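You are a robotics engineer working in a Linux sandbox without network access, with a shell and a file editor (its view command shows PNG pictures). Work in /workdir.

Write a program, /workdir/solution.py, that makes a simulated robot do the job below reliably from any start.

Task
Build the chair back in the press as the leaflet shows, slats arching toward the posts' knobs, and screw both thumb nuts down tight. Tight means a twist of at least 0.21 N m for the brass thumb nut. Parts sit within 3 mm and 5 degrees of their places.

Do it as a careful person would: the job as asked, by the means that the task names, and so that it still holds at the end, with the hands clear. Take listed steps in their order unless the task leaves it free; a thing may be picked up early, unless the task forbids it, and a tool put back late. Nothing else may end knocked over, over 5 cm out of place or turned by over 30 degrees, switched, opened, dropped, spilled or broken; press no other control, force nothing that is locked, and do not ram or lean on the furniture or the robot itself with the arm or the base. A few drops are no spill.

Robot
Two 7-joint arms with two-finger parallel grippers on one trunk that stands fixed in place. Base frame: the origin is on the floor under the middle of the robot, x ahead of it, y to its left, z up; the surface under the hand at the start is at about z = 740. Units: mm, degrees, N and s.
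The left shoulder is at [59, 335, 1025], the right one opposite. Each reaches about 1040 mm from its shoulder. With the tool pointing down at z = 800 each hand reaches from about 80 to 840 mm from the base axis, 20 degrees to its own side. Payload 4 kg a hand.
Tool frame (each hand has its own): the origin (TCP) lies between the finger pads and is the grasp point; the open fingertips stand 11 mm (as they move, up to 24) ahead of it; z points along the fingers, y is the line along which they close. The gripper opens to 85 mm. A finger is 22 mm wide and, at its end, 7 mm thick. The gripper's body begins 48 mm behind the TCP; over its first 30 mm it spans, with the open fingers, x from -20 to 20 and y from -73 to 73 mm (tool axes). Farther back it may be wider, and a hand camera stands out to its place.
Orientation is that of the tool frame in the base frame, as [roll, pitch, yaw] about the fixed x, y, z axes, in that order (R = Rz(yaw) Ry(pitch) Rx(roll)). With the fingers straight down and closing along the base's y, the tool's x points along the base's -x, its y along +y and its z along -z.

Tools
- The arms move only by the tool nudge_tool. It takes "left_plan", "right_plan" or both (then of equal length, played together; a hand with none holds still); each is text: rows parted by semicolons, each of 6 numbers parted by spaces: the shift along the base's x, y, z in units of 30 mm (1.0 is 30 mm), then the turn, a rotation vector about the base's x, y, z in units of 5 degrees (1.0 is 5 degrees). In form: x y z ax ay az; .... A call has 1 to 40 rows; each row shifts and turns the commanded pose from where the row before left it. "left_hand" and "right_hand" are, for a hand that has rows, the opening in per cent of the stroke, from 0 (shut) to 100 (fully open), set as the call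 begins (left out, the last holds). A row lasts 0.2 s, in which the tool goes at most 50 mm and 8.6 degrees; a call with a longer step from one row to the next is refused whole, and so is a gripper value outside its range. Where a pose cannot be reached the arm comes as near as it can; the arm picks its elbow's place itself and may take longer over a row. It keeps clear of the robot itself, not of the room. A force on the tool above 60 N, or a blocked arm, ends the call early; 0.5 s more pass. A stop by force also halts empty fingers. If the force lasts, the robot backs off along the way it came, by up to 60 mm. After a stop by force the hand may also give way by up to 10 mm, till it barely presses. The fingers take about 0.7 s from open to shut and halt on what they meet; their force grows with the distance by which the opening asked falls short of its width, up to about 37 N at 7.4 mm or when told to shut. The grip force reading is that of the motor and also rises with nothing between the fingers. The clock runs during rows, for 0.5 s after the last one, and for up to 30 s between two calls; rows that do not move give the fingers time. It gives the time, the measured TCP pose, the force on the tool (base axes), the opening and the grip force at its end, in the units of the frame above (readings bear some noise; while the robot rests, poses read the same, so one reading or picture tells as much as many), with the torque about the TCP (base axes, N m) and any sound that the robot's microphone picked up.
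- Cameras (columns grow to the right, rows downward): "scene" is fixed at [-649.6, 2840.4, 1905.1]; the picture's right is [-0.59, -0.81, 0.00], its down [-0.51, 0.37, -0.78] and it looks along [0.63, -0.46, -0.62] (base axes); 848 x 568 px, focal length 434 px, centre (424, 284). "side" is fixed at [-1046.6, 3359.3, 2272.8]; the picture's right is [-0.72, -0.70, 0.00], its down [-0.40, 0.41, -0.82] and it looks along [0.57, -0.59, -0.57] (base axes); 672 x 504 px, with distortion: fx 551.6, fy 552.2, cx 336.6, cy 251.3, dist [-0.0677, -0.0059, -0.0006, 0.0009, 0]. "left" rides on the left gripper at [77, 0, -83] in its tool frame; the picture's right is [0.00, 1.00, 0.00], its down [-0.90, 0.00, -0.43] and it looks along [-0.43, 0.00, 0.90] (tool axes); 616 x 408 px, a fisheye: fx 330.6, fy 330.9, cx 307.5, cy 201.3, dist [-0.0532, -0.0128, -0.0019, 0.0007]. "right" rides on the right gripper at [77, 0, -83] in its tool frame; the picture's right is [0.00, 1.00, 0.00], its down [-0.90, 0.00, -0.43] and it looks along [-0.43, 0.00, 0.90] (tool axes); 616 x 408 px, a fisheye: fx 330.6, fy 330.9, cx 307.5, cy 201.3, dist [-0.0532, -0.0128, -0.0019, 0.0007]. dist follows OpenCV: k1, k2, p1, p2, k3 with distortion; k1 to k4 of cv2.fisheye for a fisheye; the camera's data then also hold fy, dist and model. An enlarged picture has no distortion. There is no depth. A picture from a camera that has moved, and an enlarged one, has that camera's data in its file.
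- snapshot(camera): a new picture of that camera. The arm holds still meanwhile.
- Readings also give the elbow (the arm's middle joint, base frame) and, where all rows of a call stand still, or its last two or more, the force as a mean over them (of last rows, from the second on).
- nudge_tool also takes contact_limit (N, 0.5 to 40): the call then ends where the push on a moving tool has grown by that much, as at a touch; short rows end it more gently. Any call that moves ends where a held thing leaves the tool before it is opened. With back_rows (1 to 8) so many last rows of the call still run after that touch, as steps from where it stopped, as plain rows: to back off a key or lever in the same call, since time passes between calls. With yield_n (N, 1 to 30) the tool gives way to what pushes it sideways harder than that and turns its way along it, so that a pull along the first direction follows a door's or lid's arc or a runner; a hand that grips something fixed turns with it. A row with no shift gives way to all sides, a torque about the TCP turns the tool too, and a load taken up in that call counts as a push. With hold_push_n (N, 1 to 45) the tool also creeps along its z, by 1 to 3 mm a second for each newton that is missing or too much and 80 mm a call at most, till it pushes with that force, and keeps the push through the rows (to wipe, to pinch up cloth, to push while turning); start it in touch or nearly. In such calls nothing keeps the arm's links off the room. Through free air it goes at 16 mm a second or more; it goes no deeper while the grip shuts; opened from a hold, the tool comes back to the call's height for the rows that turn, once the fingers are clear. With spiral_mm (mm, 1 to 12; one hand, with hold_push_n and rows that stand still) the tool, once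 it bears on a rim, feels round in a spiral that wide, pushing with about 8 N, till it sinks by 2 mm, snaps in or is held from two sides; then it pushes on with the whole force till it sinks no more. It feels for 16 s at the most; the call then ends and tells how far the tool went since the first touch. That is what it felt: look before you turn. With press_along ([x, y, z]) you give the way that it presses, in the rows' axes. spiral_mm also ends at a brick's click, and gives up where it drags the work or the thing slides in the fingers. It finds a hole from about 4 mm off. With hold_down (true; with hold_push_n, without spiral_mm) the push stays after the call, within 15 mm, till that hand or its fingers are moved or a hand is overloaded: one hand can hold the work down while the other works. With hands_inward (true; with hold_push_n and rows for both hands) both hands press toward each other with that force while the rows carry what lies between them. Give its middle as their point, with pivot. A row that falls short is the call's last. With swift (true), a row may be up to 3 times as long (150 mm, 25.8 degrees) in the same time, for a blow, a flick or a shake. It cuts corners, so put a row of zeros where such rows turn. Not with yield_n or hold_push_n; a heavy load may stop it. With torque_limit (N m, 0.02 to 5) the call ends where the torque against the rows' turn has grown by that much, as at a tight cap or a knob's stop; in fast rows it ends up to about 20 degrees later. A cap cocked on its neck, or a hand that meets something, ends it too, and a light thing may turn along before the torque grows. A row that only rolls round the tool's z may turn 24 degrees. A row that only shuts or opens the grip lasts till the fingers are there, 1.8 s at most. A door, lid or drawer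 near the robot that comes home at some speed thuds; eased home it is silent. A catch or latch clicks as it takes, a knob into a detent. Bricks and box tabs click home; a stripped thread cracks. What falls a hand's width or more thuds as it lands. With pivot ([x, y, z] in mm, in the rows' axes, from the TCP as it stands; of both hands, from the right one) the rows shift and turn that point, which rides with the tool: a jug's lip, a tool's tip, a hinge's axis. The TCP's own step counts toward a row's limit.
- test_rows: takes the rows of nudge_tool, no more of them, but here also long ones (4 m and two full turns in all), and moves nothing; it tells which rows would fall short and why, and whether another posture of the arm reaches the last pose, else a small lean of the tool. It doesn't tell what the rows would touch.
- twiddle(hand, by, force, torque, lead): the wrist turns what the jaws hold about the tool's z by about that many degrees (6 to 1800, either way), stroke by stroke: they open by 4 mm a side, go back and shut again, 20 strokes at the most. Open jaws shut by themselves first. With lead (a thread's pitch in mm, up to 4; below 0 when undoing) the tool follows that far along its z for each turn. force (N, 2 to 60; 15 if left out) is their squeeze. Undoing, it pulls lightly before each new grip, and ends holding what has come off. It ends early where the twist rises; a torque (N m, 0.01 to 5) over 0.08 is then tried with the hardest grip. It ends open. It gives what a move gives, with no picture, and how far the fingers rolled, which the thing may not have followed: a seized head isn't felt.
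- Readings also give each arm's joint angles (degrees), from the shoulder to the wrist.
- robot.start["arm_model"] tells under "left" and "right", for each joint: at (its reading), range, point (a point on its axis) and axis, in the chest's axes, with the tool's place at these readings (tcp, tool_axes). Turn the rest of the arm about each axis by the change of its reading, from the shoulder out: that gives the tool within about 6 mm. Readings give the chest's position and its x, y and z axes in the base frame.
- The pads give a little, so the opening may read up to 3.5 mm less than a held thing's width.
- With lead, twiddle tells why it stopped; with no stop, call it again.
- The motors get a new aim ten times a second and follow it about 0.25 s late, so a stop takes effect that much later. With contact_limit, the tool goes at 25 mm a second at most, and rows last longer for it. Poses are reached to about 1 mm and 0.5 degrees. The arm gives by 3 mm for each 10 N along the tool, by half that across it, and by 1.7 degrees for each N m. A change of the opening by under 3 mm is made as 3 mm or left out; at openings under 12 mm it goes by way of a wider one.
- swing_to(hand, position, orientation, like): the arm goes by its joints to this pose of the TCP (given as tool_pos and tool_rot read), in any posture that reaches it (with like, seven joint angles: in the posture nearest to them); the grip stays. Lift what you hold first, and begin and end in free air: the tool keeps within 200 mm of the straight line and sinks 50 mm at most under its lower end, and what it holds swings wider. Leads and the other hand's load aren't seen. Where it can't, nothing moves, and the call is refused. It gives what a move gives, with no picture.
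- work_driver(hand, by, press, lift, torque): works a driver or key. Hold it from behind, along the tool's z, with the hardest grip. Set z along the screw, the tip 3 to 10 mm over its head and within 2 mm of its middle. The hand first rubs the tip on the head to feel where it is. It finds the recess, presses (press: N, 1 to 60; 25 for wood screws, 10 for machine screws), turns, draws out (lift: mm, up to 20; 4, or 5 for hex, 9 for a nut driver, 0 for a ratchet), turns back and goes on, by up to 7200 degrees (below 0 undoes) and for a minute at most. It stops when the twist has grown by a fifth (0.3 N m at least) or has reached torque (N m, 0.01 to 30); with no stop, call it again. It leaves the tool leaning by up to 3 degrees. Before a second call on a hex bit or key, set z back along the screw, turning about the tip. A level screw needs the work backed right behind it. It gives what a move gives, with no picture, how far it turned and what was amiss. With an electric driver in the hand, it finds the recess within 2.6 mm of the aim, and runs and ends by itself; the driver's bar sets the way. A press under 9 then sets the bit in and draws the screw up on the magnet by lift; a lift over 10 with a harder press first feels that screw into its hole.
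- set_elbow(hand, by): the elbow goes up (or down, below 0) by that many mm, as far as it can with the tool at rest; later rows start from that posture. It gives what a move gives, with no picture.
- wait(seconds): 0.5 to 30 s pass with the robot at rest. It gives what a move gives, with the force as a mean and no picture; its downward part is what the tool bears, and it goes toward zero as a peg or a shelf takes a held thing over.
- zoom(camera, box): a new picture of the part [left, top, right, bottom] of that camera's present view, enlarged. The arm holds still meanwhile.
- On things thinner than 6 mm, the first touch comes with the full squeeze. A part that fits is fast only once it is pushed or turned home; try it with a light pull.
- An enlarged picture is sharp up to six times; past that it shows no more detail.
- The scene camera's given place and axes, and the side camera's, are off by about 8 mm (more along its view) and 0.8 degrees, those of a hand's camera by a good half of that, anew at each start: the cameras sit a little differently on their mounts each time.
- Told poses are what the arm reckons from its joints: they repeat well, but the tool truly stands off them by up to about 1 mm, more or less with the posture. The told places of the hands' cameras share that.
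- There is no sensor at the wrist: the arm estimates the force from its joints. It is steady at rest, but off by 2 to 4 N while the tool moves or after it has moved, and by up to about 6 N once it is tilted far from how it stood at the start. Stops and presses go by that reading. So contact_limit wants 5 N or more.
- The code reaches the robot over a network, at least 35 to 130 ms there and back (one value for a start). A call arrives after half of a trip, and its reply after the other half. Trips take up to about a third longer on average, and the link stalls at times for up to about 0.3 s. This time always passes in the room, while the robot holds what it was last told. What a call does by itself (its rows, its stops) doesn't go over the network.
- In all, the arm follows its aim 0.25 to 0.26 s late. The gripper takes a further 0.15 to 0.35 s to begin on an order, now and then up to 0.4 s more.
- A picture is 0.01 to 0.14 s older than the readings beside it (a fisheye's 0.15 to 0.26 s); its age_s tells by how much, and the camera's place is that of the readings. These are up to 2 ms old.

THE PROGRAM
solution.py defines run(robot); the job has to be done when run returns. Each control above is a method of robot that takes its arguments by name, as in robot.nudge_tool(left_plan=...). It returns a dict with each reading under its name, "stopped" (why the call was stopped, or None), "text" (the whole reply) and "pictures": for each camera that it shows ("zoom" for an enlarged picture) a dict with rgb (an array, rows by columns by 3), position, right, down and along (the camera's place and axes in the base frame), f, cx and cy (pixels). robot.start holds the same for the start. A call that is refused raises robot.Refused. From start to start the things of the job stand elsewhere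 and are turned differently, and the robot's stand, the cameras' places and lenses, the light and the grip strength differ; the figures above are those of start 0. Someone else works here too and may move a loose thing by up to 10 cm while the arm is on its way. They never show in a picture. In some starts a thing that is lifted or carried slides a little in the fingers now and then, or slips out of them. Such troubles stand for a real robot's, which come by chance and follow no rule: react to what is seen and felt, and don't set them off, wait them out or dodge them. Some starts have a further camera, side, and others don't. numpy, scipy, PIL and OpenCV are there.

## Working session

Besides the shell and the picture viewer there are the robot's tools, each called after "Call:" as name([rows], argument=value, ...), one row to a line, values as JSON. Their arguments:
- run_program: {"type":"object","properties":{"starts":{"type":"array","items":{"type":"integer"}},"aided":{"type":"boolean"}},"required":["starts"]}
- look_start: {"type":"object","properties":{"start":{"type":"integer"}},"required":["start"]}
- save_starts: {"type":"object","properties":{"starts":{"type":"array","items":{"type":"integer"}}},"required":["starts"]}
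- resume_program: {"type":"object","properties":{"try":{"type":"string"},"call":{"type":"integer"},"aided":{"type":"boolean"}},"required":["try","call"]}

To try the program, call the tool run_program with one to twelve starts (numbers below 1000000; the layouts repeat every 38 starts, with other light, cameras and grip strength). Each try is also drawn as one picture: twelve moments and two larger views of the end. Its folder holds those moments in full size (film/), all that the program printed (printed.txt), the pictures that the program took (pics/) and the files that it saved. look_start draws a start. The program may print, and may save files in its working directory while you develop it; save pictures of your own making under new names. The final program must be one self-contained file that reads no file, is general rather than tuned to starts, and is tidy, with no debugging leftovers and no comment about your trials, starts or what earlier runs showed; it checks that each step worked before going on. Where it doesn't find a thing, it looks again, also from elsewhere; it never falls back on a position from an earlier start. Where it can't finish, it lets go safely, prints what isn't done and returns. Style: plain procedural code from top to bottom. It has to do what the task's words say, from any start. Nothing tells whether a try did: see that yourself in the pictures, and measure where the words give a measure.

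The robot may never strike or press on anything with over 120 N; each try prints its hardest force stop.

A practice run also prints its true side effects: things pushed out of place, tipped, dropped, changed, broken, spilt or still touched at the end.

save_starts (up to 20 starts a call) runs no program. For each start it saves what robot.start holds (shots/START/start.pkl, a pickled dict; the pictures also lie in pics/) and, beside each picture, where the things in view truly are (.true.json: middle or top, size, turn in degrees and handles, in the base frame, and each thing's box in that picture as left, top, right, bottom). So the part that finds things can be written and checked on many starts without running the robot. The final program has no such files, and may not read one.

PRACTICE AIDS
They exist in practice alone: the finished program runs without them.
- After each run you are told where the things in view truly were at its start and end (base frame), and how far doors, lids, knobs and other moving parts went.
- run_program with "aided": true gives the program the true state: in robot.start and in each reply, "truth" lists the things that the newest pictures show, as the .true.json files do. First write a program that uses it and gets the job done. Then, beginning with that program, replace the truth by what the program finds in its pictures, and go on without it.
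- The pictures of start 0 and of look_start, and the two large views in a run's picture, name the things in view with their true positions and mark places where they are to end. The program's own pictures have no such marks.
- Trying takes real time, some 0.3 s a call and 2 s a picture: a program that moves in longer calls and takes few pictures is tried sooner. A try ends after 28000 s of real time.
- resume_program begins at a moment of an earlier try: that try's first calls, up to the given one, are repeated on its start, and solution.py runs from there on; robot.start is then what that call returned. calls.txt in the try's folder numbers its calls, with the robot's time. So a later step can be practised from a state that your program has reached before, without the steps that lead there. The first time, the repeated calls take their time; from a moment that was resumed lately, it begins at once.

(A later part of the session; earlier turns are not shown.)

```bash
cd /workdir && cat src/i_carry.py
```

```text
# ---------------------------------------------------------------- taking a part

BUILT = {}      # name -> step, for the parts that are in their places
HELD = {}       # the plan for the part that is in a hand
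PEEK = 25.0     # how far above the start of its last descent a part is held while it is measured


def still_there(name, hand, point):
    """Measure a loose part's pose anew by what a hand sees of it round a point; tells whether it is still there."""
    for each in [RIDERS[name][0], name] if name in RIDERS else [name]:
        thing, others = loaded(each), things_but(each, *riders_of(each))
        if each not in RIDERS:
            points = in_sight(hand, thing, THINGS[each], others)
            shots = enlarge(hand, points[np.linalg.norm(points - point, axis=1) < 290])
        spread = 1.5 if each in RIDERS else 6
        ways = on_table(spread, min(15, 50 * spread / span_of(each)))
        pose, sure, evidence = fit(thing, THINGS[each], shots, ways, others)
        if sure < SURE - 0.07 and evidence < 25:
            forget(each)
            RIDERS.pop(each, None)
            return False
        note(each, pose)
    return True


def plan_drag(name):
    """The hand, the tool's pose on a part's top and the shift that bring the part where there is more room."""
    thing, pose, blocks = part_of(name), THINGS[name], blocks_but(name)
    points = apply(pose, thing["points"][::3])
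    top, rim = np.r_[pose[:2, 3], points[:, 2].max()], points[points[:, 2] > TABLE + 2.5]
    shifts, walls = np.vstack([ring(length, 0) for length in (15, 28)]), blocks[1:]
    spare = np.array([room_for(rim + share * shifts[:, None], np.zeros(len(rim)), walls)
                      for share in (0, 0.15, 0.4, 0.7, 1)])
    middle = apply(THINGS["press"], (-190, 0, 0))[:2]
    worth = np.minimum(spare[-1], 45) - np.linalg.norm(top[:2] + shifts[:, :2] - middle, axis=1) / 4
    worth[spare.min(axis=0) < min(spare[0, 0] - 0.3, 3)] = -np.inf
    step, options = shifts[np.argmax(worth)], []
    for hand, heading, pitch in itertools.product(HANDS, range(-180, 180, 15), (0, 10, 20, 30, 40)):
        touch = aim(top, heading, pitch) @ shift(x=10 * (pitch > 0), z=-fingertip(0))
        poses = np.array([shift(*share * step) @ touch for share in (0, 0.5, 1)] + [touch @ shift(z=-BACK_OFF)])
        if np.isfinite(worth.max()) and 270 < stretch(hand, poses).min() and stretch(hand, poses).max() < 725:
            cost = pitch / 10 - min(hand_room(shift(z=8) @ poses, 0, walls).min(), 10) + facing(hand, poses)[0]
            options.append((cost + max(0, -SIDE[hand] * top[1]) / 100, hand, poses[0]))
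    for _, hand, touch in sorted(options, key=lambda option: option[0])[:25]:
        path = [touch @ shift(z=-BACK_OFF), shift(z=8) @ touch, shift(*step + 8 * UP) @ touch]
        if np.isfinite(best_track(hand, path, 0, blocks)[0]):
            return hand, path, step
    forget(name)
    raise Trouble(f"found no way to take a {kind_of(name)}")


def drag(name):
    """Draw a part that cannot be gripped where it lies into the open, with the fingertips pressed on its top."""
    MISSED.pop(name, None)
    hand, path, step = plan_drag(name)
    go(hand, path, 0, name)
    grip(hand, 0)
    move(hand, path[1:2], 80)
    move(hand, [shift(z=-12) @ AIM[hand]], 10, contact_limit=5)
    move(hand, [], rest=3, hold_push_n=8, press_along=[0, 0, -1])
    move(hand, [shift(*step) @ AIM[hand]], 20, hold_push_n=8, press_along=[0, 0, -1])
    AIM[hand] = tool(hand)
    move(hand, [shift(z=15) @ AIM[hand], shift(z=15) @ AIM[hand] @ shift(z=-BACK_OFF)], 100)
    forget(name)


def close_on(name, hand, path, width, wide):
    """Bring the open fingers round a part along a path and shut them; gives how the part lay off its known place."""
    before, other, eyes = THINGS[name], OTHER[hand], [(hand, path[1][:3, 3])]
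    track, end = go(hand, path, wide, name), far_end(name, before, other)
    if span_of(name) > 100 and watch(other, end, CHANCE.normal((0, 0.5, 1), (0.2, 0.1, 0)), track[::2]):
        eyes.insert(0, (other, end + 100 * unit(end - before[:3, 3])))
    grip(hand, wide)
    if not all(still_there(name, *eye) for eye in eyes):
        raise Trouble(f"the {kind_of(name)} is not where it was")
    thin = apply(before, part_of(name)["points"])[:, 2].max() < TABLE + 8
    pick = shift(z=-1.5 * thin) @ THINGS[name] @ inv(before) @ path[1]
    move_exactly(hand, pick @ shift(z=-45), 50)
    blocked = move(hand, [AIM[hand] @ shift(z=45)], 25, contact_limit=10) and size(gap(tool(hand), pick)[:3]) > 2.5
    if not blocked:
        grip(hand, 0)
    if blocked or not -4 < opening(hand) - width < 2.5:
        grip(hand, wide)
        move(hand, [AIM[hand] @ shift(z=-BACK_OFF)], 100)
        forget_round(before, 200)
        MISSED.setdefault(name, []).append(pick)
        raise Trouble(f"could not get hold of the {kind_of(name)}")
    MISSED.pop(name, None)
    return THINGS[name] @ inv(before)


def roll_over(name, hand, path, after):
    """Tip a long part over an edge, so that it comes to rest on its next face."""
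    width = ROLLS[kind_of(name)].width
    offset = close_on(name, hand, path, width, width + 7)
    move(hand, [offset @ pose for pose in path[2:-1]], 15, rest=2)
    grip(hand, width + 7)
    move(hand, [offset @ path[-1]], 60)
    THINGS[name] = offset @ after
    FALLEN.add(kind_of(name))


def take(plan):
    """Pick up a part as planned."""
    name, hand, balls = plan["name"], plan["hand"], part_of(plan["name"])["balls"]
    close_on(name, hand, pick_path(plan["pick"]), plan["width"], plan["pick width"])
    LOAD[hand] = np.c_[apply(plan["held"], balls[:, :3]), balls[:, 3]]
    HELD.update(plan, origin=THINGS[name], seat=RIDERS.pop(name, None))
    TURNING.pop(name, None)
    forget(name)
    move(hand, [shift(z=LIFT) @ AIM[hand]], 80)
    keep_hold()


def holding():
    return opening(HELD["hand"]) > HELD["width"] - 4.5


def keep_hold():
    if not holding():
        raise Trouble(f"the {kind_of(HELD['name'])} slipped out of the fingers")


# ---------------------------------------------------------------- putting a part in its place


def landmarks(step, point):
    """The edges of what has been built, round a point, by which a step's part is lined up."""
    return joined([(part_of(name), shift(*-point) @ THINGS[name])
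                   for name in ["press", *BUILT] if kind_of(name) in step.marks], step.radius)


def peeks(step, hover, point):
    """Tool poses above the hover pose, those first from which the part in the hand hides least of its place."""
    hand, name = HELD["hand"], HELD["name"]
    poses = np.array([shift(*offset) @ hover for offset in [PEEK * UP, *ring(32, PEEK, sides=8)]])
    marks, blocks = landmarks(step, point), blocks_but()
    seen = [len(in_sight(hand, marks, shift(*point), things_but() + [(part_of(name), pose @ HELD["held"])], pose))
            for pose in poses] * np.r_[1.2, np.ones(8)]
    spare = np.minimum(room_for(carried(poses, LOAD[hand]), LOAD[hand][:, 3], blocks),
                       hand_room(poses, opening(hand), blocks))
    return [poses[k] for k in np.argsort(-seen) if spare[k] > min(10, spare[0] - 1)]


def bearings(step, hand, point):
    """How far the things round a point stand off their places as a hand's camera sees them, and its pictures."""
    held = part_of(HELD["name"]), tool(HELD["hand"]) @ HELD["held"]
    marks, others = landmarks(step, point), things_but() + [held]
    own = in_sight(hand, *held, things_but())
    own = own[np.linalg.norm(own - point, axis=1) < 190]
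    shots = enlarge(hand, np.vstack([in_sight(hand, marks, shift(*point), others), own]))
    ways = WAYS[[0, 1, 2, 5]] * np.array([[4], [4], [1], [0.5]])
    found, sure, evidence = fit(marks, shift(*point), shots, ways, others, scanned=2)
    if step.kind == "saddle" and hand == HELD["hand"]:      # from above, nothing marks a place along the post
        found[1, 3] = point[1]
    return found @ shift(*-point) if sure > SURE - 0.07 and evidence > 5 else np.eye(4), shots


def measure_hold(shots):
    """Fit the held part to the pictures, and note how it sits in the hand; tells whether that could be made out."""
    hand, name = HELD["hand"], HELD["name"]
    pose, (x, y, z) = tool(hand) @ HELD["held"], tool(hand)[:3, :3].T

    def ways(slide):
        spins = min(3 * slide, 100 * slide / span_of(name)) * y, 0.6 * x, 0.6 * z
        turns = [np.r_[np.cross(np.radians(spin), pose[:3, 3] - tool(hand)[:3, 3]), spin] for spin in spins]
        return [np.r_[slide * x, 0, 0, 0], np.r_[slide * z, 0, 0, 0], *turns, np.r_[0.5 * y, 0, 0, 0]]

    found, sure, _ = fit_near_or_far(part_of(name), pose, shots, ways, things_but())
    if sure > SURE - 0.12:
        HELD["held"] = inv(tool(hand)) @ found
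    return sure > SURE - 0.12


def pictures_of(name, pose, eyes):
    """Pictures of a part; `eyes` gives for each hand the point to look round and the correction of its camera."""
    shots = []
    for hand, (point, correction) in eyes.items():
        points = in_sight(hand, part_of(name), inv(correction) @ pose, things_but(name))
        shots += [dict(shot, told=correction @ shot["told"])
                  for shot in enlarge(hand, points[np.linalg.norm(points - point, axis=1) < 190], 14)]
    return shots


def sits(name, pose, goal, sideways):
    """Whether a part is down at its goal, the right way round, and no more than so far to the side."""
    step = gap(goal, alike_nearest(name, pose, goal))
    across = np.ptp(apply(goal, part_of(name)["points"])[:, :2], axis=0)
    rise = step[2] + np.radians(np.abs(step[4:2:-1]) @ across / 2)
    return -7 < rise < 5 and size(step[:2]) < sideways and size(step[3:5]) < 8 and abs(step[5]) < 20


def circling(start, end, radii, rows):
    """Poses from one to another that go round in small level ellipses on the way."""
    return [nudged(start, gap(start, end) * k / rows) if k in (0, rows) else
            shift(*radii * ring(min(1, k / 4, (rows - k) / 4), 0, sides=6)[k % 6, :2])
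            @ nudged(start, gap(start, end) * k / rows) for k in range(rows + 1)]


def sink(hand, descent, wobble, force):
    """Lower the tool; past the mouth of a hole it goes in small circles, or a tenon would stick on the chamfer."""
    top = AIM[hand]
    circles = circling(shift(z=-4) @ top, shift(z=-11) @ top, wobble, 35) if wobble else []
    move(hand, [*circles, shift(z=-descent - 2) @ top], 25, rest=1, contact_limit=force)


def line_up(step, goal, attempt):
    """Bring the held part over its goal and measure both; gives where the goal is seen, and the cameras that watch."""
    hand, other, name = HELD["hand"], OTHER[HELD["hand"]], HELD["name"]
    point = np.r_[goal[:2, 3], apply(goal, part_of(name)["points"])[:, 2].min()]
    way, width, blocks = place_path(goal @ inv(HELD["held"]), step.descent), HELD["place width"], blocks_but()
    spots = [pose for pose in peeks(step, way[0], point)
             if np.isfinite(best_track(hand, [pose] + way, width, blocks)[0])]
    peek = spots[attempt % len(spots)] if spots else way[0]
    if attempt and can_follow(hand, [peek] + way, width, blocks):
        move(hand, [peek], 80, rest=1)
        track = joints(hand)[None]
    else:
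        track = go(hand, [peek] + way, width, name)
    keep_hold()
    if step.after_audit and (attempt or NOW.pop("heard", None)):
        audit(other)
    end = far_end(name, goal, other)
    own = unit((camera_of(planned_shot(hand))[:3, 3] - end) * (1, SIDE[other], 0))
    sides = sorted(ring(1, 0.75)[8:14], key=lambda side: abs(own @ side) + abs(side.sum() - 0.75) / 3)
    watched = (span_of(name) > 25 or attempt) and any(watch(other, end, side, track[::2])
                                                      for side in np.roll(sides, -attempt, 0)[::2])
    offset, shots = bearings(step, hand, point)
    eyes = {hand: (point, np.eye(4))}
    if watched:
        theirs, more = bearings(step, other, end)
        eyes[other] = end, offset @ inv(theirs)
        shots += [dict(shot, told=eyes[other][1] @ shot["told"]) for shot in more]
    return measure_hold(shots), offset, eyes


def slide_on(goal, eyes):
    """Work the bar onto both rods and down them; tells whether it got there, or else brings it up again.

    While one end is caught on a rod's tip the bar tips in the fingers; it is then levelled and tried anew. A bar
    that is held leaning goes only a little way on, and slides down by itself when it is let go."""
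    hand, ways = HELD["hand"], WAYS[[2, 3, 0, 1, 5]] * np.array([[3], [4], [2], [1.5], [0.5]])
    level = shift(z=-3) @ AIM[hand] @ HELD["held"]
    for reach in (2.5, 3.5, 4.5):
        for depth, radii, rows, force in ((15, (reach, 1.3), 56, 30), (37, 0.8, 36, 22)):
            move(hand, circling(AIM[hand], shift(z=-depth) @ AIM[hand], radii, rows), 25, rest=2, contact_limit=force)
            pose = tool(hand) @ HELD["held"]
            found = fit(PARTS["bar"], pose, pictures_of("bar", pose, eyes), ways, things_but(), scanned=2)[0]
            HELD["held"] = inv(tool(hand)) @ nudged(pose, gap(pose, found) * (0, 0, 1, 1, 0, 0))
            rise = apply(found, [(x, 0, 0) for x in RODS])[:, 2].max() - goal[2, 3]
            if not holding() or rise < (39 if abs(goal[2, 2]) < 0.997 else 14):
                return True
            if rise > 39:
                break
        move(hand, circling(AIM[hand], level @ inv(HELD["held"]), 0.8, 36), 25, rest=1)
    return False


def goes_in(step, goal, eyes, attempt):
    """Lower the held part from above its goal; tells whether it came down there."""
    hand, name = HELD["hand"], HELD["name"]
    if step.kind == "bar":
        return slide_on(goal, eyes)
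    sink(hand, step.descent, step.wobble, 9 + 2 * attempt)
    if not holding():
        return True
    measure_hold(pictures_of(name, tool(hand) @ HELD["held"], eyes))
    return sits(name, tool(hand) @ HELD["held"], goal, 6)


def put(step):
    """Lower the held part into its place, lined up by what the cameras see, and let go of it there."""
    hand, name, goal = HELD["hand"], HELD["name"], HELD["goal"]
    for attempt in range(5):
        measured, offset, eyes = line_up(step, goal, attempt)
        if measured or attempt > 1:
            hover = shift(z=step.descent) @ offset @ goal @ inv(HELD["held"])
            move_exactly(hand, hover, span_of(name))
            if goes_in(step, offset @ goal, eyes, attempt):
                break
            move(hand, [shift(z=hover[2, 3] + PEEK - AIM[hand][2, 3]) @ AIM[hand]], 50, rest=1)
    else:
        raise Trouble(f"the {kind_of(name)} would not go into its place")
    let_go(HELD["place width"])
    LAST_SEEN[name] = goal = alike_nearest(name, THINGS["press"] @ step.place, goal)
    pose = look_for(name, offset @ goal, pictures_of(name, offset @ goal, eyes))
    if pose is not None and sits(name, pose, offset @ goal, 4):
        THINGS[name], BUILT[name] = goal, step
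    else:
        FALLEN.add(step.kind)


def let_go(width):
    hand = HELD["hand"]
    grip(hand, width)
    LOAD[hand] = NOTHING
    HELD.clear()
    move(hand, [AIM[hand] @ shift(z=-BACK_OFF)], 100, rest=1)


def on_press(name, pose):
    """Whether a part at this pose is in the way of what is built on the press."""
    x, y, z = apply(inv(THINGS["press"]) @ pose, part_of(name)["points"]).T
    return ((np.abs(x) < 32) & (np.abs(y) < 270) & (z > 45)).any()


def way_down(goal):
    """The tool's path for laying the held part down at a pose; its last few millimetres are left to the touch."""
    return place_path(shift(z=8) @ goal @ inv(HELD["held"]), LIFT - 8)


def set_down(goal, width):
    """Lay the held part down at a pose on the table, or stand it where it stood."""
    hand, name = HELD["hand"], HELD["name"]
    go(hand, way_down(goal), width, name)
    keep_hold()
    move_exactly(hand, shift(z=20) @ goal @ inv(HELD["held"]), span_of(name))
    sink(hand, 22, 1.5 * (goal[2, 3] > TABLE + 50), 6)
    THINGS[name] = goal
    let_go(width)


def put_back():
    """Put the held part back where it was, or else anywhere on the table."""
    hand, name, width, origin, seat = (HELD[key] for key in ("hand", "name", "pick width", "origin", "seat"))
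    keep_hold()
    if can_follow(hand, [shift(z=LIFT) @ AIM[hand]], width, blocks_but()):
        move(hand, [shift(z=LIFT) @ AIM[hand]], 80)
    goals = [origin] * (not on_press(name, origin)) + [goal for way in ways_of(name) for goal in stopovers(name, way)]
    for goal in goals:
        if best_track(hand, way_down(goal), width, blocks_but())[1] is not None:
            set_down(goal, width)
            if seat and goal is origin:
                RIDERS[name] = seat
            return
    raise Trouble(f"found no place to lay a {kind_of(name)} down")


def free_hand():
    """After a mishap, put the held part down, or note where it fell."""
    hand, name = HELD["hand"], HELD["name"]
    try:
        put_back()
    except Trouble:
        if holding():
            move(hand, [shift(z=TABLE - AIM[hand][2, 3]) @ AIM[hand]], 25, contact_limit=6)
        pose = tool(hand) @ HELD["held"]
        if size(gap(pose, HELD["origin"])[:3]) > LIFT + 5:
            LAST_SEEN[name] = pose
        FALLEN.add(kind_of(name))
        let_go(HELD["pick width"])


def audit(hand):
    """Look over the chair's parts that have been placed; one that is not seen in its place counts as astray."""
    names = [name for name in BUILT if kind_of(name) in ("post", "rung", "slat", "saddle")]
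    points = apply(THINGS["press"], box(-15, 15, -200, 180, 30, 200))
    for toward in ((-1, 0.25 * SIDE[hand], 0.7), (-1, -0.3 * SIDE[hand], 1.2)):
        if names and look_at(hand, points, toward, 400):
            poses = [look_for(name, THINGS[name], close_up(hand, name, THINGS[name])) for name in names]
            names = [name for name, pose in zip(names, poses) if pose is None or not sits(name, pose, THINGS[name], 6)]
    for name in names:
        FALLEN.add(BUILT.pop(name).kind)
        forget(name)
    if names:
        raise Trouble(f"a {kind_of(names[0])} is not in its place")


def part_at(step):
    return next((name for name, each in BUILT.items() if each is step), None)


def loose(kind=None):
    return [name for name in NAMES if name not in BUILT and kind in (None, kind_of(name))]


def take_stock(step):
    """Count as built what sits in a place as high as the step's; if that stays empty, all above has to come off."""
    for each in STEPS:
        place, rise = THINGS["press"] @ each.place, (each.place - step.place)[2, 3]
        for name in loose(each.kind):
            if abs(rise) < 1 and not part_at(each) and sits(name, THINGS[name], place, 5):
                THINGS[name], BUILT[name] = alike_nearest(name, place, THINGS[name]), each
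    if not part_at(step):
        higher = [name for name, each in BUILT.items() if (each.place - step.place)[2, 3] > 1]
        if any(TURNING[name]["sunk"] > 0.5 for name in higher if name in TURNING):
            raise Trouble(f"a {step.kind} is out of its place under the nuts")
        for name in higher:
            del BUILT[name]


def goal_of(step, name):
    """The pose to which a part is brought; the bar leans if the arms are too short to hold it level over the rods."""
    goal = shift(z=step.fall) @ THINGS["press"] @ step.place
    for lean in (0, 6, 9, 12, 14) if step.kind == "bar" else ():
        leaning = nudged(goal, np.array([-lean / 10, 0, 0, 0, -lean, 0]))
        if choose_grasp(name, leaning, leaning, step.descent + PEEK, part_of(name)["grasps"]):
            return leaning
    return goal


def install(step):
    """Put a part in a step's place, or else move one that is in the way, or that cannot be taken there as it lies."""
    astray = sorted((name for name in loose() if on_press(name, THINGS[name])), key=lambda name: THINGS[name][2, 3])
    names = astray[-1:] or loose(step.kind)
    own = next(each for each in [step] + STEPS if each.kind == kind_of(names[0]) and not part_at(each))
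    goal, drop = goal_of(own, names[0]), own.descent + PEEK
    lying = [name for name in names if THINGS[name][2, 3] < TABLE + 40 and name not in RIDERS]
    for name in lying:
        if len(MISSED.get(name, ())) > 1:
            return drag(name)
    if own is step:
        plans = [choose_grasp(name, THINGS[name], goal, drop, part_of(name)["grasps"]) for name in names]
        plans = [plan for plan in plans if plan] or [plan_move(name, THINGS[name], goal, drop) for name in names]
        if any(plans):
            take(min(filter(None, plans), key=lambda plan: plan["cost"]))
            return put(step)
    name = min(names, key=lambda name: round(upset(name, THINGS[name], goal) / 45) + CHANCE.random())
    if roll := plan_roll(name, THINGS[name], goal, drop):
        roll_over(name, *roll)
    elif plan := plan_stopover(name, goal, drop):
        take(plan)
        set_down(plan["goal"], plan["place width"])
    elif name in lying:
        drag(name)
    else:
        raise Trouble(f"found no way to take a {own.kind} to its place")
```

Call:
run_program(starts=[139,140,141,142,143,144,145,146,147,148,149,150])

```text
start 139: the program ran to its end; ended at 1301 s after 816 calls; force stops 0; side effects: none; picture: runs/052_start139/film.png
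truly, at the start (base frame, mm): ash chair post middle [466.0, 49.0, 754.0], turned -91.0 degrees; ash chair post middle [551.0, -101.0, 754.0], turned -79.0 degrees; short oak rung middle [456.0, 398.0, 818.0], turned -63.0 degrees; short oak rung middle [506.0, 423.0, 818.0], turned -63.0 degrees; short oak rung middle [555.0, 447.0, 818.0], turned -63.0 degrees; arched cherry slat middle [489.0, 334.0, 818.0], turned -63.0 degrees; arched cherry slat middle [538.0, 358.0, 818.0], turned -63.0 degrees; arched cherry slat middle [587.0, 383.0, 818.0], turned -63.0 degrees; walnut saddle block middle [759.0, -279.0, 752.0], turned -20.0 degrees; walnut saddle block middle [415.0, -45.0, 752.0], turned -7.0 degrees; press bar middle [643.0, -24.0, 750.0], turned -91.0 degrees; steel washer middle [658.0, -325.0, 756.0], turned -90.0 degrees; steel washer middle [658.0, -395.0, 756.0], turned -90.0 degrees; brass thumb nut middle [485.0, -411.0, 747.0], turned 121.0 degrees; brass thumb nut middle [427.0, -298.0, 747.0], turned -52.0 degrees; parts block middle [520.0, 393.0, 751.0], turned -63.0 degrees
truly, at the end (base frame, mm): ash chair post middle [703.0, 3.0, 782.0], turned -90.0 degrees; ash chair post middle [703.0, 3.0, 920.0], turned -90.0 degrees; short oak rung middle [703.0, 170.0, 851.0], turned -90.0 degrees; short oak rung middle [703.0, 110.0, 851.0], turned -120.0 degrees; short oak rung middle [703.0, 50.0, 851.0], turned -105.0 degrees; arched cherry slat middle [703.0, -141.0, 850.0], turned -90.0 degrees; arched cherry slat middle [703.0, -21.0, 851.0], turned -90.0 degrees; arched cherry slat middle [703.0, -81.0, 851.0], turned -90.0 degrees; walnut saddle block middle [704.0, -105.0, 933.0], turned -90.0 degrees; walnut saddle block middle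 [703.0, 140.0, 934.0], turned 90.0 degrees; press bar middle [704.0, 10.0, 955.0], turned -90.0 degrees; steel washer middle [704.0, 250.0, 967.0], turned -111.0 degrees; brass thumb nut middle [703.0, -230.0, 975.0], turned -11.0 degrees; brass thumb nut middle [703.0, 250.0, 976.0], turned 132.0 degrees
The chair back is in the press and both thumb nuts are tight.

start 140: the program ran to its end; ended at 1358 s after 809 calls; force stops 0; side effects: none; picture: runs/052_start140/film.png
truly, at the start (base frame, mm): ash chair post middle [478.0, 70.0, 754.0], turned -88.0 degrees; ash chair post middle [565.0, -39.0, 754.0], turned -90.0 degrees; short oak rung middle [458.0, 399.0, 818.0], turned -78.0 degrees; short oak rung middle [511.0, 411.0, 818.0], turned -78.0 degrees; short oak rung middle [565.0, 423.0, 818.0], turned -78.0 degrees; arched cherry slat middle [473.0, 329.0, 818.0], turned -78.0 degrees; arched cherry slat middle [527.0, 340.0, 818.0], turned -78.0 degrees; arched cherry slat middle [580.0, 352.0, 818.0], turned -78.0 degrees; walnut saddle block middle [509.0, -259.0, 752.0], turned 171.0 degrees; walnut saddle block middle [460.0, -345.0, 752.0], turned -21.0 degrees; press bar middle [638.0, -14.0, 750.0], turned -91.0 degrees; steel washer middle [629.0, -334.0, 756.0], turned -96.0 degrees; steel washer middle [621.0, -403.0, 756.0], turned -96.0 degrees; brass thumb nut middle [457.0, -191.0, 747.0], turned 111.0 degrees; brass thumb nut middle [505.0, -412.0, 747.0], turned 2.0 degrees; parts block middle [518.0, 379.0, 751.0], turned -78.0 degrees
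truly, at the end (base frame, mm): ash chair post middle [703.0, 3.0, 782.0], turned -90.0 degrees; ash chair post middle [703.0, 3.0, 920.0], turned -90.0 degrees; short oak rung middle [703.0, 170.0, 851.0], turned -105.0 degrees; short oak rung middle [703.0, 110.0, 851.0], turned -135.0 degrees; short oak rung middle [703.0, 49.0, 851.0], turned -120.0 degrees; arched cherry slat middle [703.0, -21.0, 851.0], turned -90.0 degrees; arched cherry slat middle [703.0, -81.0, 850.0], turned -90.0 degrees; arched cherry slat middle [703.0, -141.0, 850.0], turned -90.0 degrees; walnut saddle block middle [703.0, 139.0, 934.0], turned -90.0 degrees; walnut saddle block middle [704.0, -105.0, 933.0], turned 90.0 degrees; press bar middle [703.0, 10.0, 955.0], turned -90.0 degrees; steel washer middle [704.0, 249.0, 967.0], turned -113.0 degrees; brass thumb nut middle [703.0, 250.0, 976.0], turned -96.0 degrees; brass thumb nut middle [703.0, -230.0, 975.0], turned -126.0 degrees
The chair back is in the press and both thumb nuts are tight.

start 141: the program ran to its end; ended at 1551 s after 822 calls; force stops 0; side effects: none; picture: runs/052_start141/film.png
truly, at the start (base frame, mm): ash chair post middle [455.0, 35.0, 754.0], turned -98.0 degrees; ash chair post middle [552.0, -75.0, 754.0], turned -92.0 degrees; short oak rung middle [550.0, 364.0, 818.0], turned -66.0 degrees; short oak rung middle [600.0, 387.0, 818.0], turned -66.0 degrees; short oak rung middle [650.0, 409.0, 818.0], turned -66.0 degrees; arched cherry slat middle [579.0, 298.0, 818.0], turned -66.0 degrees; arched cherry slat middle [629.0, 321.0, 818.0], turned -66.0 degrees; arched cherry slat middle [680.0, 343.0, 818.0], turned -66.0 degrees; walnut saddle block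 middle [489.0, -269.0, 752.0], turned 6.0 degrees; walnut saddle block middle [576.0, -326.0, 752.0], turned -127.0 degrees; press bar middle [611.0, -24.0, 750.0], turned -91.0 degrees; steel washer middle [740.0, -360.0, 756.0], turned -81.0 degrees; steel washer middle [751.0, -429.0, 756.0], turned -81.0 degrees; brass thumb nut middle [589.0, -416.0, 747.0], turned 161.0 degrees; brass thumb nut middle [524.0, -399.0, 747.0], turned -178.0 degrees; parts block middle [614.0, 356.0, 751.0], turned -66.0 degrees
truly, at the end (base frame, mm): ash chair post middle [703.0, -47.0, 782.0], turned -90.0 degrees; ash chair post middle [552.0, -75.0, 754.0], turned -92.0 degrees; short oak rung middle [703.0, 120.0, 851.0], turned -75.0 degrees; short oak rung middle [703.0, 60.0, 851.0], turned -140.0 degrees; short oak rung middle [703.0, 0.0, 851.0], turned -105.0 degrees; arched cherry slat middle [703.0, -191.0, 851.0], turned -90.0 degrees; arched cherry slat middle [644.0, -44.0, 743.0], turned 180.0 degrees; arched cherry slat middle [703.0, -131.0, 851.0], turned -90.0 degrees; walnut saddle block middle [489.0, -269.0, 752.0], turned 6.0 degrees; walnut saddle block middle [576.0, -326.0, 752.0], turned -127.0 degrees; press bar middle [610.0, -24.0, 750.0], turned -91.0 degrees; steel washer middle [740.0, -360.0, 756.0], turned -81.0 degrees; steel washer middle [751.0, -429.0, 756.0], turned -81.0 degrees; brass thumb nut middle [589.0, -416.0, 747.0], turned 161.0 degrees; brass thumb nut middle [524.0, -399.0, 747.0], turned -178.0 degrees
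Not done: the slats, the upper post, the saddles, the bar, the washers, the thumb nuts, tightening the nuts (the slat did not stay in its place).

start 142: the program ran to its end; ended at 1343 s after 783 calls; force stops 0; side effects: none; picture: runs/052_start142/film.png
truly, at the start (base frame, mm): ash chair post middle [452.0, -19.0, 754.0], turned -85.0 degrees; ash chair post middle [535.0, 27.0, 754.0], turned -91.0 degrees; short oak rung middle [499.0, 391.0, 818.0], turned -75.0 degrees; short oak rung middle [552.0, 405.0, 818.0], turned -75.0 degrees; short oak rung middle [605.0, 419.0, 818.0], turned -75.0 degrees; arched cherry slat middle [517.0, 322.0, 818.0], turned -75.0 degrees; arched cherry slat middle [570.0, 336.0, 818.0], turned -75.0 degrees; arched cherry slat middle [623.0, 350.0, 818.0], turned -75.0 degrees; walnut saddle block middle [435.0, -313.0, 752.0], turned -179.0 degrees; walnut saddle block middle [516.0, -403.0, 752.0], turned -83.0 degrees; press bar middle [590.0, 14.0, 750.0], turned -90.0 degrees; steel washer middle [719.0, -299.0, 756.0], turned -96.0 degrees; steel washer middle [712.0, -369.0, 756.0], turned -96.0 degrees; brass thumb nut middle [531.0, -326.0, 747.0], turned -64.0 degrees; brass thumb nut middle [644.0, -232.0, 747.0], turned 107.0 degrees
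truly, at the end (base frame, mm): ash chair post middle [703.0, 2.0, 782.0], turned -90.0 degrees; ash chair post middle [703.0, 2.0, 919.0], turned -90.0 degrees; short oak rung middle [703.0, 169.0, 851.0], turned -105.0 degrees; short oak rung middle [703.0, 109.0, 851.0], turned -120.0 degrees; short oak rung middle [703.0, 49.0, 851.0], turned -120.0 degrees; arched cherry slat middle [703.0, -22.0, 851.0], turned -90.0 degrees; arched cherry slat middle [703.0, -82.0, 850.0], turned -90.0 degrees; arched cherry slat middle [703.0, -142.0, 850.0], turned -90.0 degrees; walnut saddle block middle [704.0, 139.0, 934.0], turned -90.0 degrees; walnut saddle block middle [703.0, -105.0, 933.0], turned 90.0 degrees; press bar middle [703.0, 10.0, 955.0], turned -90.0 degrees; steel washer middle [704.0, -230.0, 966.0], turned -128.0 degrees; steel washer middle [704.0, 250.0, 967.0], turned -52.0 degrees; brass thumb nut middle [703.0, 250.0, 976.0], turned -49.0 degrees; brass thumb nut middle [703.0, -230.0, 975.0], turned -62.0 degrees
The chair back is in the press and both thumb nuts are tight.

start 143: the program ran to its end; ended at 1213 s after 730 calls; force stops 0; side effects: none; picture: runs/052_start143/film.png
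truly, at the start (base frame, mm): ash chair post middle [358.0, -81.0, 754.0], turned -86.0 degrees; ash chair post middle [428.0, -42.0, 754.0], turned -87.0 degrees; short oak rung middle [364.0, 385.0, 818.0], turned -82.0 degrees; short oak rung middle [419.0, 392.0, 818.0], turned -82.0 degrees; short oak rung middle [473.0, 400.0, 818.0], turned -82.0 degrees; arched cherry slat middle [374.0, 314.0, 818.0], turned -82.0 degrees; arched cherry slat middle [428.0, 321.0, 818.0], turned -82.0 degrees; arched cherry slat middle [483.0, 329.0, 818.0], turned -82.0 degrees; walnut saddle block middle [491.0, -442.0, 752.0], turned 51.0 degrees; walnut saddle block middle [412.0, -355.0, 752.0], turned 123.0 degrees; press bar middle [491.0, -59.0, 750.0], turned -89.0 degrees; steel washer middle [587.0, -359.0, 756.0], turned -93.0 degrees; steel washer middle [583.0, -429.0, 756.0], turned -93.0 degrees; brass thumb nut middle [653.0, -392.0, 747.0], turned 12.0 degrees; brass thumb nut middle [336.0, -429.0, 747.0], turned -158.0 degrees
truly, at the end (base frame, mm): ash chair post middle [603.0, -47.0, 782.0], turned -90.0 degrees; ash chair post middle [603.0, -47.0, 919.0], turned -90.0 degrees; short oak rung middle [603.0, 120.0, 851.0], turned -165.0 degrees; short oak rung middle [603.0, 60.0, 851.0], turned -150.0 degrees; short oak rung middle [603.0, 0.0, 851.0], turned -120.0 degrees; arched cherry slat middle [603.0, -131.0, 850.0], turned -90.0 degrees; arched cherry slat middle [603.0, -191.0, 850.0], turned -90.0 degrees; arched cherry slat middle [603.0, -71.0, 851.0], turned -90.0 degrees; walnut saddle block middle [604.0, -154.0, 933.0], turned 90.0 degrees; walnut saddle block middle [604.0, 90.0, 934.0], turned 90.0 degrees; press bar middle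 [604.0, -39.0, 955.0], turned -90.0 degrees; steel washer middle [604.0, 200.0, 967.0], turned -20.0 degrees; brass thumb nut middle [603.0, -280.0, 975.0], turned 177.0 degrees; brass thumb nut middle [603.0, 200.0, 976.0], turned 47.0 degrees
The chair back is in the press and both thumb nuts are tight.

start 144: the program ran to its end; ended at 1417 s after 814 calls; force stops 0; side effects: none; picture: runs/052_start144/film.png
truly, at the start (base frame, mm): ash chair post middle [388.0, -138.0, 754.0], turned -89.0 degrees; ash chair post middle [462.0, -42.0, 754.0], turned -87.0 degrees; short oak rung middle [458.0, 388.0, 818.0], turned -109.0 degrees; short oak rung middle [510.0, 371.0, 818.0], turned -109.0 degrees; short oak rung middle [562.0, 353.0, 818.0], turned -109.0 degrees; arched cherry slat middle [434.0, 320.0, 818.0], turned -109.0 degrees; arched cherry slat middle [486.0, 303.0, 818.0], turned -109.0 degrees; arched cherry slat middle [539.0, 285.0, 818.0], turned -109.0 degrees; walnut saddle block middle [415.0, -442.0, 752.0], turned 157.0 degrees; walnut saddle block middle [519.0, -419.0, 752.0], turned 36.0 degrees; press bar middle [533.0, -81.0, 750.0], turned -92.0 degrees; steel washer middle [616.0, -353.0, 756.0], turned -91.0 degrees; steel washer middle [615.0, -423.0, 756.0], turned -91.0 degrees; brass thumb nut middle [685.0, -351.0, 747.0], turned 52.0 degrees; brass thumb nut middle [684.0, -461.0, 747.0], turned -122.0 degrees; parts block middle [499.0, 339.0, 751.0], turned -109.0 degrees
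truly, at the end (base frame, mm): ash chair post middle [653.0, -47.0, 782.0], turned -90.0 degrees; ash chair post middle [653.0, -47.0, 920.0], turned -90.0 degrees; short oak rung middle [653.0, 120.0, 851.0], turned -135.0 degrees; short oak rung middle [653.0, 60.0, 851.0], turned -150.0 degrees; short oak rung middle [653.0, 0.0, 851.0], turned -150.0 degrees; arched cherry slat middle [653.0, -71.0, 851.0], turned -90.0 degrees; arched cherry slat middle [653.0, -191.0, 850.0], turned -90.0 degrees; arched cherry slat middle [653.0, -131.0, 850.0], turned -90.0 degrees; walnut saddle block middle [653.0, 90.0, 934.0], turned -89.0 degrees; walnut saddle block middle [654.0, -156.0, 933.0], turned 90.0 degrees; press bar middle [654.0, -41.0, 955.0], turned -90.0 degrees; steel washer middle [654.0, 200.0, 967.0], turned -21.0 degrees; steel washer middle [654.0, -280.0, 966.0], turned -77.0 degrees; brass thumb nut middle [653.0, 200.0, 976.0], turned 127.0 degrees; brass thumb nut middle [653.0, -280.0, 975.0], turned 7.0 degrees
The chair back is in the press and both thumb nuts are tight.

start 145: the program ran to its end; ended at 1256 s after 749 calls; force stops 0; side effects: none; picture: runs/052_start145/film.png
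truly, at the start (base frame, mm): ash chair post middle [350.0, 60.0, 754.0], turned -92.0 degrees; ash chair post middle [424.0, -77.0, 754.0], turned -88.0 degrees; short oak rung middle [379.0, 421.0, 818.0], turned -103.0 degrees; short oak rung middle [433.0, 409.0, 818.0], turned -103.0 degrees; short oak rung middle [487.0, 397.0, 818.0], turned -103.0 degrees; arched cherry slat middle [363.0, 351.0, 818.0], turned -103.0 degrees; arched cherry slat middle [417.0, 339.0, 818.0], turned -103.0 degrees; arched cherry slat middle [471.0, 327.0, 818.0], turned -103.0 degrees; walnut saddle block middle [331.0, -378.0, 752.0], turned -164.0 degrees; walnut saddle block middle [525.0, -341.0, 752.0], turned 16.0 degrees; press bar middle [502.0, -8.0, 750.0], turned -87.0 degrees; steel washer middle [597.0, -319.0, 756.0], turned -72.0 degrees; steel washer middle [618.0, -386.0, 756.0], turned -72.0 degrees; brass thumb nut middle [408.0, -342.0, 747.0], turned -81.0 degrees; brass thumb nut middle [690.0, -332.0, 747.0], turned 101.0 degrees; washer rest middle [608.0, -353.0, 747.0], turned -72.0 degrees
truly, at the end (base frame, mm): ash chair post middle [603.0, 3.0, 782.0], turned -90.0 degrees; ash chair post middle [603.0, 3.0, 919.0], turned -90.0 degrees; short oak rung middle [603.0, 170.0, 851.0], turned -135.0 degrees; short oak rung middle [603.0, 110.0, 851.0], turned -150.0 degrees; short oak rung middle [603.0, 50.0, 851.0], turned -165.0 degrees; arched cherry slat middle [603.0, -21.0, 851.0], turned -90.0 degrees; arched cherry slat middle [603.0, -81.0, 850.0], turned -90.0 degrees; arched cherry slat middle [603.0, -141.0, 850.0], turned -90.0 degrees; walnut saddle block middle [603.0, -105.0, 933.0], turned 89.0 degrees; walnut saddle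 block middle [603.0, 140.0, 934.0], turned 90.0 degrees; press bar middle [603.0, 10.0, 955.0], turned -90.0 degrees; steel washer middle [604.0, 250.0, 967.0], turned -142.0 degrees; steel washer middle [604.0, -230.0, 966.0], turned -52.0 degrees; brass thumb nut middle [603.0, 250.0, 976.0], turned 60.0 degrees; brass thumb nut middle [603.0, -230.0, 975.0], turned -94.0 degrees
The chair back is in the press and both thumb nuts are tight.

start 146: the program ran to its end; ended at 1265 s after 794 calls; force stops 0; side effects: none; picture: runs/052_start146/film.png
truly, at the start (base frame, mm): ash chair post middle [397.0, -119.0, 754.0], turned -92.0 degrees; ash chair post middle [460.0, -44.0, 754.0], turned -90.0 degrees; short oak rung middle [479.0, 388.0, 818.0], turned -111.0 degrees; short oak rung middle [530.0, 368.0, 818.0], turned -111.0 degrees; short oak rung middle [582.0, 348.0, 818.0], turned -111.0 degrees; arched cherry slat middle [453.0, 321.0, 818.0], turned -111.0 degrees; arched cherry slat middle [504.0, 301.0, 818.0], turned -111.0 degrees; arched cherry slat middle [556.0, 281.0, 818.0], turned -111.0 degrees; walnut saddle block middle [473.0, -354.0, 752.0], turned -107.0 degrees; walnut saddle block middle [428.0, -423.0, 752.0], turned 61.0 degrees; press bar middle [540.0, -50.0, 750.0], turned -93.0 degrees; steel washer middle [613.0, -354.0, 756.0], turned -87.0 degrees; steel washer middle [617.0, -424.0, 756.0], turned -87.0 degrees; brass thumb nut middle [691.0, -444.0, 747.0], turned -42.0 degrees; brass thumb nut middle [531.0, -416.0, 747.0], turned 120.0 degrees
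truly, at the end (base frame, mm): ash chair post middle [653.0, -47.0, 782.0], turned -90.0 degrees; ash chair post middle [653.0, -47.0, 920.0], turned -90.0 degrees; short oak rung middle [653.0, 120.0, 851.0], turned -165.0 degrees; short oak rung middle [653.0, 60.0, 851.0], turned -179.0 degrees; short oak rung middle [653.0, 0.0, 851.0], turned -150.0 degrees; arched cherry slat middle [653.0, -71.0, 851.0], turned -90.0 degrees; arched cherry slat middle [653.0, -131.0, 850.0], turned -90.0 degrees; arched cherry slat middle [653.0, -191.0, 850.0], turned -90.0 degrees; walnut saddle block middle [653.0, -155.0, 933.0], turned -90.0 degrees; walnut saddle block middle [653.0, 90.0, 934.0], turned -90.0 degrees; press bar middle [654.0, -40.0, 955.0], turned -90.0 degrees; steel washer middle [654.0, 200.0, 967.0], turned -68.0 degrees; steel washer middle [653.0, -280.0, 966.0], turned -68.0 degrees; brass thumb nut middle [653.0, -280.0, 975.0], turned 137.0 degrees; brass thumb nut middle [653.0, 200.0, 976.0], turned -180.0 degrees
The chair back is in the press and both thumb nuts are tight.

start 147: the program ran to its end; ended at 1494 s after 959 calls; force stops 0; side effects: none; picture: runs/052_start147/film.png
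truly, at the start (base frame, mm): ash chair post middle [446.0, -88.0, 754.0], turned -95.0 degrees; ash chair post middle [542.0, -61.0, 754.0], turned -92.0 degrees; short oak rung middle [463.0, 333.0, 818.0], turned -91.0 degrees; short oak rung middle [518.0, 332.0, 818.0], turned -91.0 degrees; short oak rung middle [573.0, 331.0, 818.0], turned -91.0 degrees; arched cherry slat middle [462.0, 261.0, 818.0], turned -91.0 degrees; arched cherry slat middle [517.0, 260.0, 818.0], turned -91.0 degrees; arched cherry slat middle [572.0, 259.0, 818.0], turned -91.0 degrees; walnut saddle block middle [470.0, -483.0, 752.0], turned 25.0 degrees; walnut saddle block middle [545.0, -449.0, 752.0], turned 158.0 degrees; press bar middle [624.0, -122.0, 750.0], turned -93.0 degrees; steel washer middle [655.0, -435.0, 756.0], turned -89.0 degrees; steel washer middle [657.0, -505.0, 756.0], turned -89.0 degrees; brass thumb nut middle [454.0, -333.0, 747.0], turned 51.0 degrees; brass thumb nut middle [730.0, -384.0, 747.0], turned 56.0 degrees; washer rest middle [656.0, -470.0, 747.0], turned -89.0 degrees
truly, at the end (base frame, mm): ash chair post middle [703.0, -97.0, 782.0], turned -90.0 degrees; ash chair post middle [703.0, -98.0, 919.0], turned -90.0 degrees; short oak rung middle [703.0, 9.0, 851.0], turned -180.0 degrees; short oak rung middle [703.0, 69.0, 851.0], turned -165.0 degrees; short oak rung middle [703.0, -51.0, 851.0], turned -105.0 degrees; arched cherry slat middle [703.0, -242.0, 850.0], turned -90.0 degrees; arched cherry slat middle [703.0, -182.0, 850.0], turned -90.0 degrees; arched cherry slat middle [703.0, -121.0, 851.0], turned -90.0 degrees; walnut saddle block middle [703.0, -205.0, 933.0], turned 90.0 degrees; walnut saddle block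 middle [703.0, 40.0, 934.0], turned -90.0 degrees; press bar middle [704.0, -90.0, 955.0], turned -90.0 degrees; steel washer middle [703.0, 149.0, 967.0], turned -46.0 degrees; steel washer middle [703.0, -330.0, 966.0], turned -66.0 degrees; brass thumb nut middle [703.0, 150.0, 976.0], turned 176.0 degrees; brass thumb nut middle [703.0, -330.0, 975.0], turned 96.0 degrees
The chair back is in the press and both thumb nuts are tight.

start 148: the program ran to its end; ended at 2728 s after 2549 calls; force stops 0; side effects: none; picture: runs/052_start148/film.png
truly, at the start (base frame, mm): ash chair post middle [462.0, 22.0, 754.0], turned -94.0 degrees; ash chair post middle [521.0, -8.0, 754.0], turned -90.0 degrees; short oak rung middle [453.0, 387.0, 818.0], turned -89.0 degrees; short oak rung middle [508.0, 388.0, 818.0], turned -89.0 degrees; short oak rung middle [563.0, 389.0, 818.0], turned -89.0 degrees; arched cherry slat middle [455.0, 315.0, 818.0], turned -89.0 degrees; arched cherry slat middle [510.0, 316.0, 818.0], turned -89.0 degrees; arched cherry slat middle [565.0, 317.0, 818.0], turned -89.0 degrees; walnut saddle block middle [438.0, -364.0, 752.0], turned 108.0 degrees; walnut saddle block middle [525.0, -410.0, 752.0], turned -147.0 degrees; press bar middle [598.0, -2.0, 750.0], turned -94.0 degrees; steel washer middle [616.0, -309.0, 756.0], turned -75.0 degrees; steel washer middle [634.0, -377.0, 756.0], turned -75.0 degrees; brass thumb nut middle [508.0, -332.0, 747.0], turned -125.0 degrees; brass thumb nut middle [812.0, -408.0, 747.0], turned 90.0 degrees; parts block middle [509.0, 355.0, 751.0], turned -89.0 degrees
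truly, at the end (base frame, mm): ash chair post middle [703.0, 2.0, 782.0], turned -90.0 degrees; ash chair post middle [521.0, -8.0, 754.0], turned -90.0 degrees; short oak rung middle [703.0, 169.0, 851.0], turned -105.0 degrees; short oak rung middle [703.0, 109.0, 851.0], turned -120.0 degrees; short oak rung middle [703.0, 49.0, 851.0], turned -120.0 degrees; arched cherry slat middle [615.0, -154.0, 754.0], turned 1.0 degrees; arched cherry slat middle [510.0, 316.0, 818.0], turned -89.0 degrees; arched cherry slat middle [703.0, -142.0, 851.0], turned -90.0 degrees; walnut saddle block middle [438.0, -364.0, 752.0], turned 108.0 degrees; walnut saddle block middle [525.0, -410.0, 752.0], turned -147.0 degrees; press bar middle [598.0, -2.0, 750.0], turned -94.0 degrees; steel washer middle [616.0, -309.0, 756.0], turned -75.0 degrees; steel washer middle [634.0, -377.0, 756.0], turned -75.0 degrees; brass thumb nut middle [508.0, -332.0, 747.0], turned -125.0 degrees; brass thumb nut middle [812.0, -408.0, 747.0], turned 90.0 degrees
Not done: the slats, the upper post, the saddles, the bar, the washers, the thumb nuts, tightening the nuts (did not find a slat).

start 149: the program ran to its end; ended at 1157 s after 999 calls; force stops 0; side effects: none; picture: runs/052_start149/film.png
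truly, at the start (base frame, mm): ash chair post middle [443.0, -17.0, 754.0], turned 100.0 degrees; ash chair post middle [542.0, -32.0, 754.0], turned -90.0 degrees; short oak rung middle [543.0, 428.0, 818.0], turned -89.0 degrees; short oak rung middle [598.0, 429.0, 818.0], turned -89.0 degrees; short oak rung middle [653.0, 430.0, 818.0], turned -89.0 degrees; arched cherry slat middle [545.0, 356.0, 818.0], turned -89.0 degrees; arched cherry slat middle [600.0, 357.0, 818.0], turned -89.0 degrees; arched cherry slat middle [655.0, 358.0, 818.0], turned -89.0 degrees; walnut saddle block middle [748.0, -317.0, 752.0], turned -37.0 degrees; walnut saddle block middle [421.0, -396.0, 752.0], turned -149.0 degrees; press bar middle [610.0, 52.0, 750.0], turned -92.0 degrees; steel washer middle [598.0, -291.0, 756.0], turned -71.0 degrees; steel washer middle [621.0, -357.0, 756.0], turned -71.0 degrees; brass thumb nut middle [484.0, -301.0, 747.0], turned -109.0 degrees; brass thumb nut middle [501.0, -389.0, 747.0], turned 46.0 degrees
truly, at the end (base frame, mm): ash chair post middle [703.0, 3.0, 782.0], turned -90.0 degrees; ash chair post middle [542.0, -32.0, 754.0], turned -90.0 degrees; short oak rung middle [562.0, 432.0, 818.0], turned -91.0 degrees; short oak rung middle [608.0, 429.0, 818.0], turned -93.0 degrees; short oak rung middle [602.0, 447.0, 769.0], turned -108.0 degrees; arched cherry slat middle [557.0, 359.0, 818.0], turned -92.0 degrees; arched cherry slat middle [612.0, 357.0, 818.0], turned -92.0 degrees; arched cherry slat middle [666.0, 355.0, 818.0], turned -92.0 degrees; walnut saddle block middle [748.0, -317.0, 752.0], turned -37.0 degrees; walnut saddle block middle [421.0, -396.0, 752.0], turned -149.0 degrees; press bar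 middle [610.0, 52.0, 750.0], turned -92.0 degrees; steel washer middle [598.0, -291.0, 756.0], turned -71.0 degrees; steel washer middle [621.0, -357.0, 756.0], turned -71.0 degrees; brass thumb nut middle [484.0, -301.0, 747.0], turned -109.0 degrees; brass thumb nut middle [501.0, -389.0, 747.0], turned 46.0 degrees
Not done: the rungs, the slats, the upper post, the saddles, the bar, the washers, the thumb nuts, tightening the nuts (did not find the rack that holds small parts).

start 150: the program ran to its end; ended at 1320 s after 814 calls; force stops 0; side effects: none; picture: runs/052_start150/film.png
truly, at the start (base frame, mm): ash chair post middle [391.0, 114.0, 754.0], turned -95.0 degrees; ash chair post middle [468.0, 45.0, 754.0], turned -91.0 degrees; short oak rung middle [480.0, 380.0, 818.0], turned -58.0 degrees; short oak rung middle [526.0, 410.0, 818.0], turned -58.0 degrees; short oak rung middle [573.0, 439.0, 818.0], turned -58.0 degrees; arched cherry slat middle [518.0, 320.0, 818.0], turned -58.0 degrees; arched cherry slat middle [565.0, 349.0, 818.0], turned -58.0 degrees; arched cherry slat middle [611.0, 379.0, 818.0], turned -58.0 degrees; walnut saddle block middle [456.0, -267.0, 752.0], turned 74.0 degrees; walnut saddle block middle [425.0, -410.0, 752.0], turned -156.0 degrees; press bar middle [529.0, -30.0, 750.0], turned -91.0 degrees; steel washer middle [661.0, -343.0, 756.0], turned -80.0 degrees; steel washer middle [673.0, -412.0, 756.0], turned -80.0 degrees; brass thumb nut middle [502.0, -359.0, 747.0], turned 47.0 degrees; brass thumb nut middle [593.0, -237.0, 747.0], turned 173.0 degrees; parts block middle [544.0, 382.0, 751.0], turned -58.0 degrees
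truly, at the end (base frame, mm): ash chair post middle [653.0, 3.0, 782.0], turned -90.0 degrees; ash chair post middle [654.0, 2.0, 920.0], turned -90.0 degrees; short oak rung middle [653.0, 169.0, 851.0], turned -90.0 degrees; short oak rung middle [653.0, 109.0, 851.0], turned -90.0 degrees; short oak rung middle [653.0, 49.0, 851.0], turned -120.0 degrees; arched cherry slat middle [654.0, -142.0, 850.0], turned -90.0 degrees; arched cherry slat middle [653.0, -22.0, 851.0], turned -90.0 degrees; arched cherry slat middle [654.0, -81.0, 850.0], turned -90.0 degrees; walnut saddle block middle [653.0, 139.0, 934.0], turned 90.0 degrees; walnut saddle block middle [654.0, -105.0, 933.0], turned 90.0 degrees; press bar middle [653.0, 10.0, 955.0], turned -90.0 degrees; steel washer middle [654.0, 250.0, 967.0], turned -143.0 degrees; steel washer middle [654.0, -230.0, 966.0], turned -54.0 degrees; brass thumb nut middle [653.0, 250.0, 976.0], turned 156.0 degrees; brass thumb nut middle [653.0, -230.0, 975.0], turned -115.0 degrees
The chair back is in the press and both thumb nuts are tight.
```

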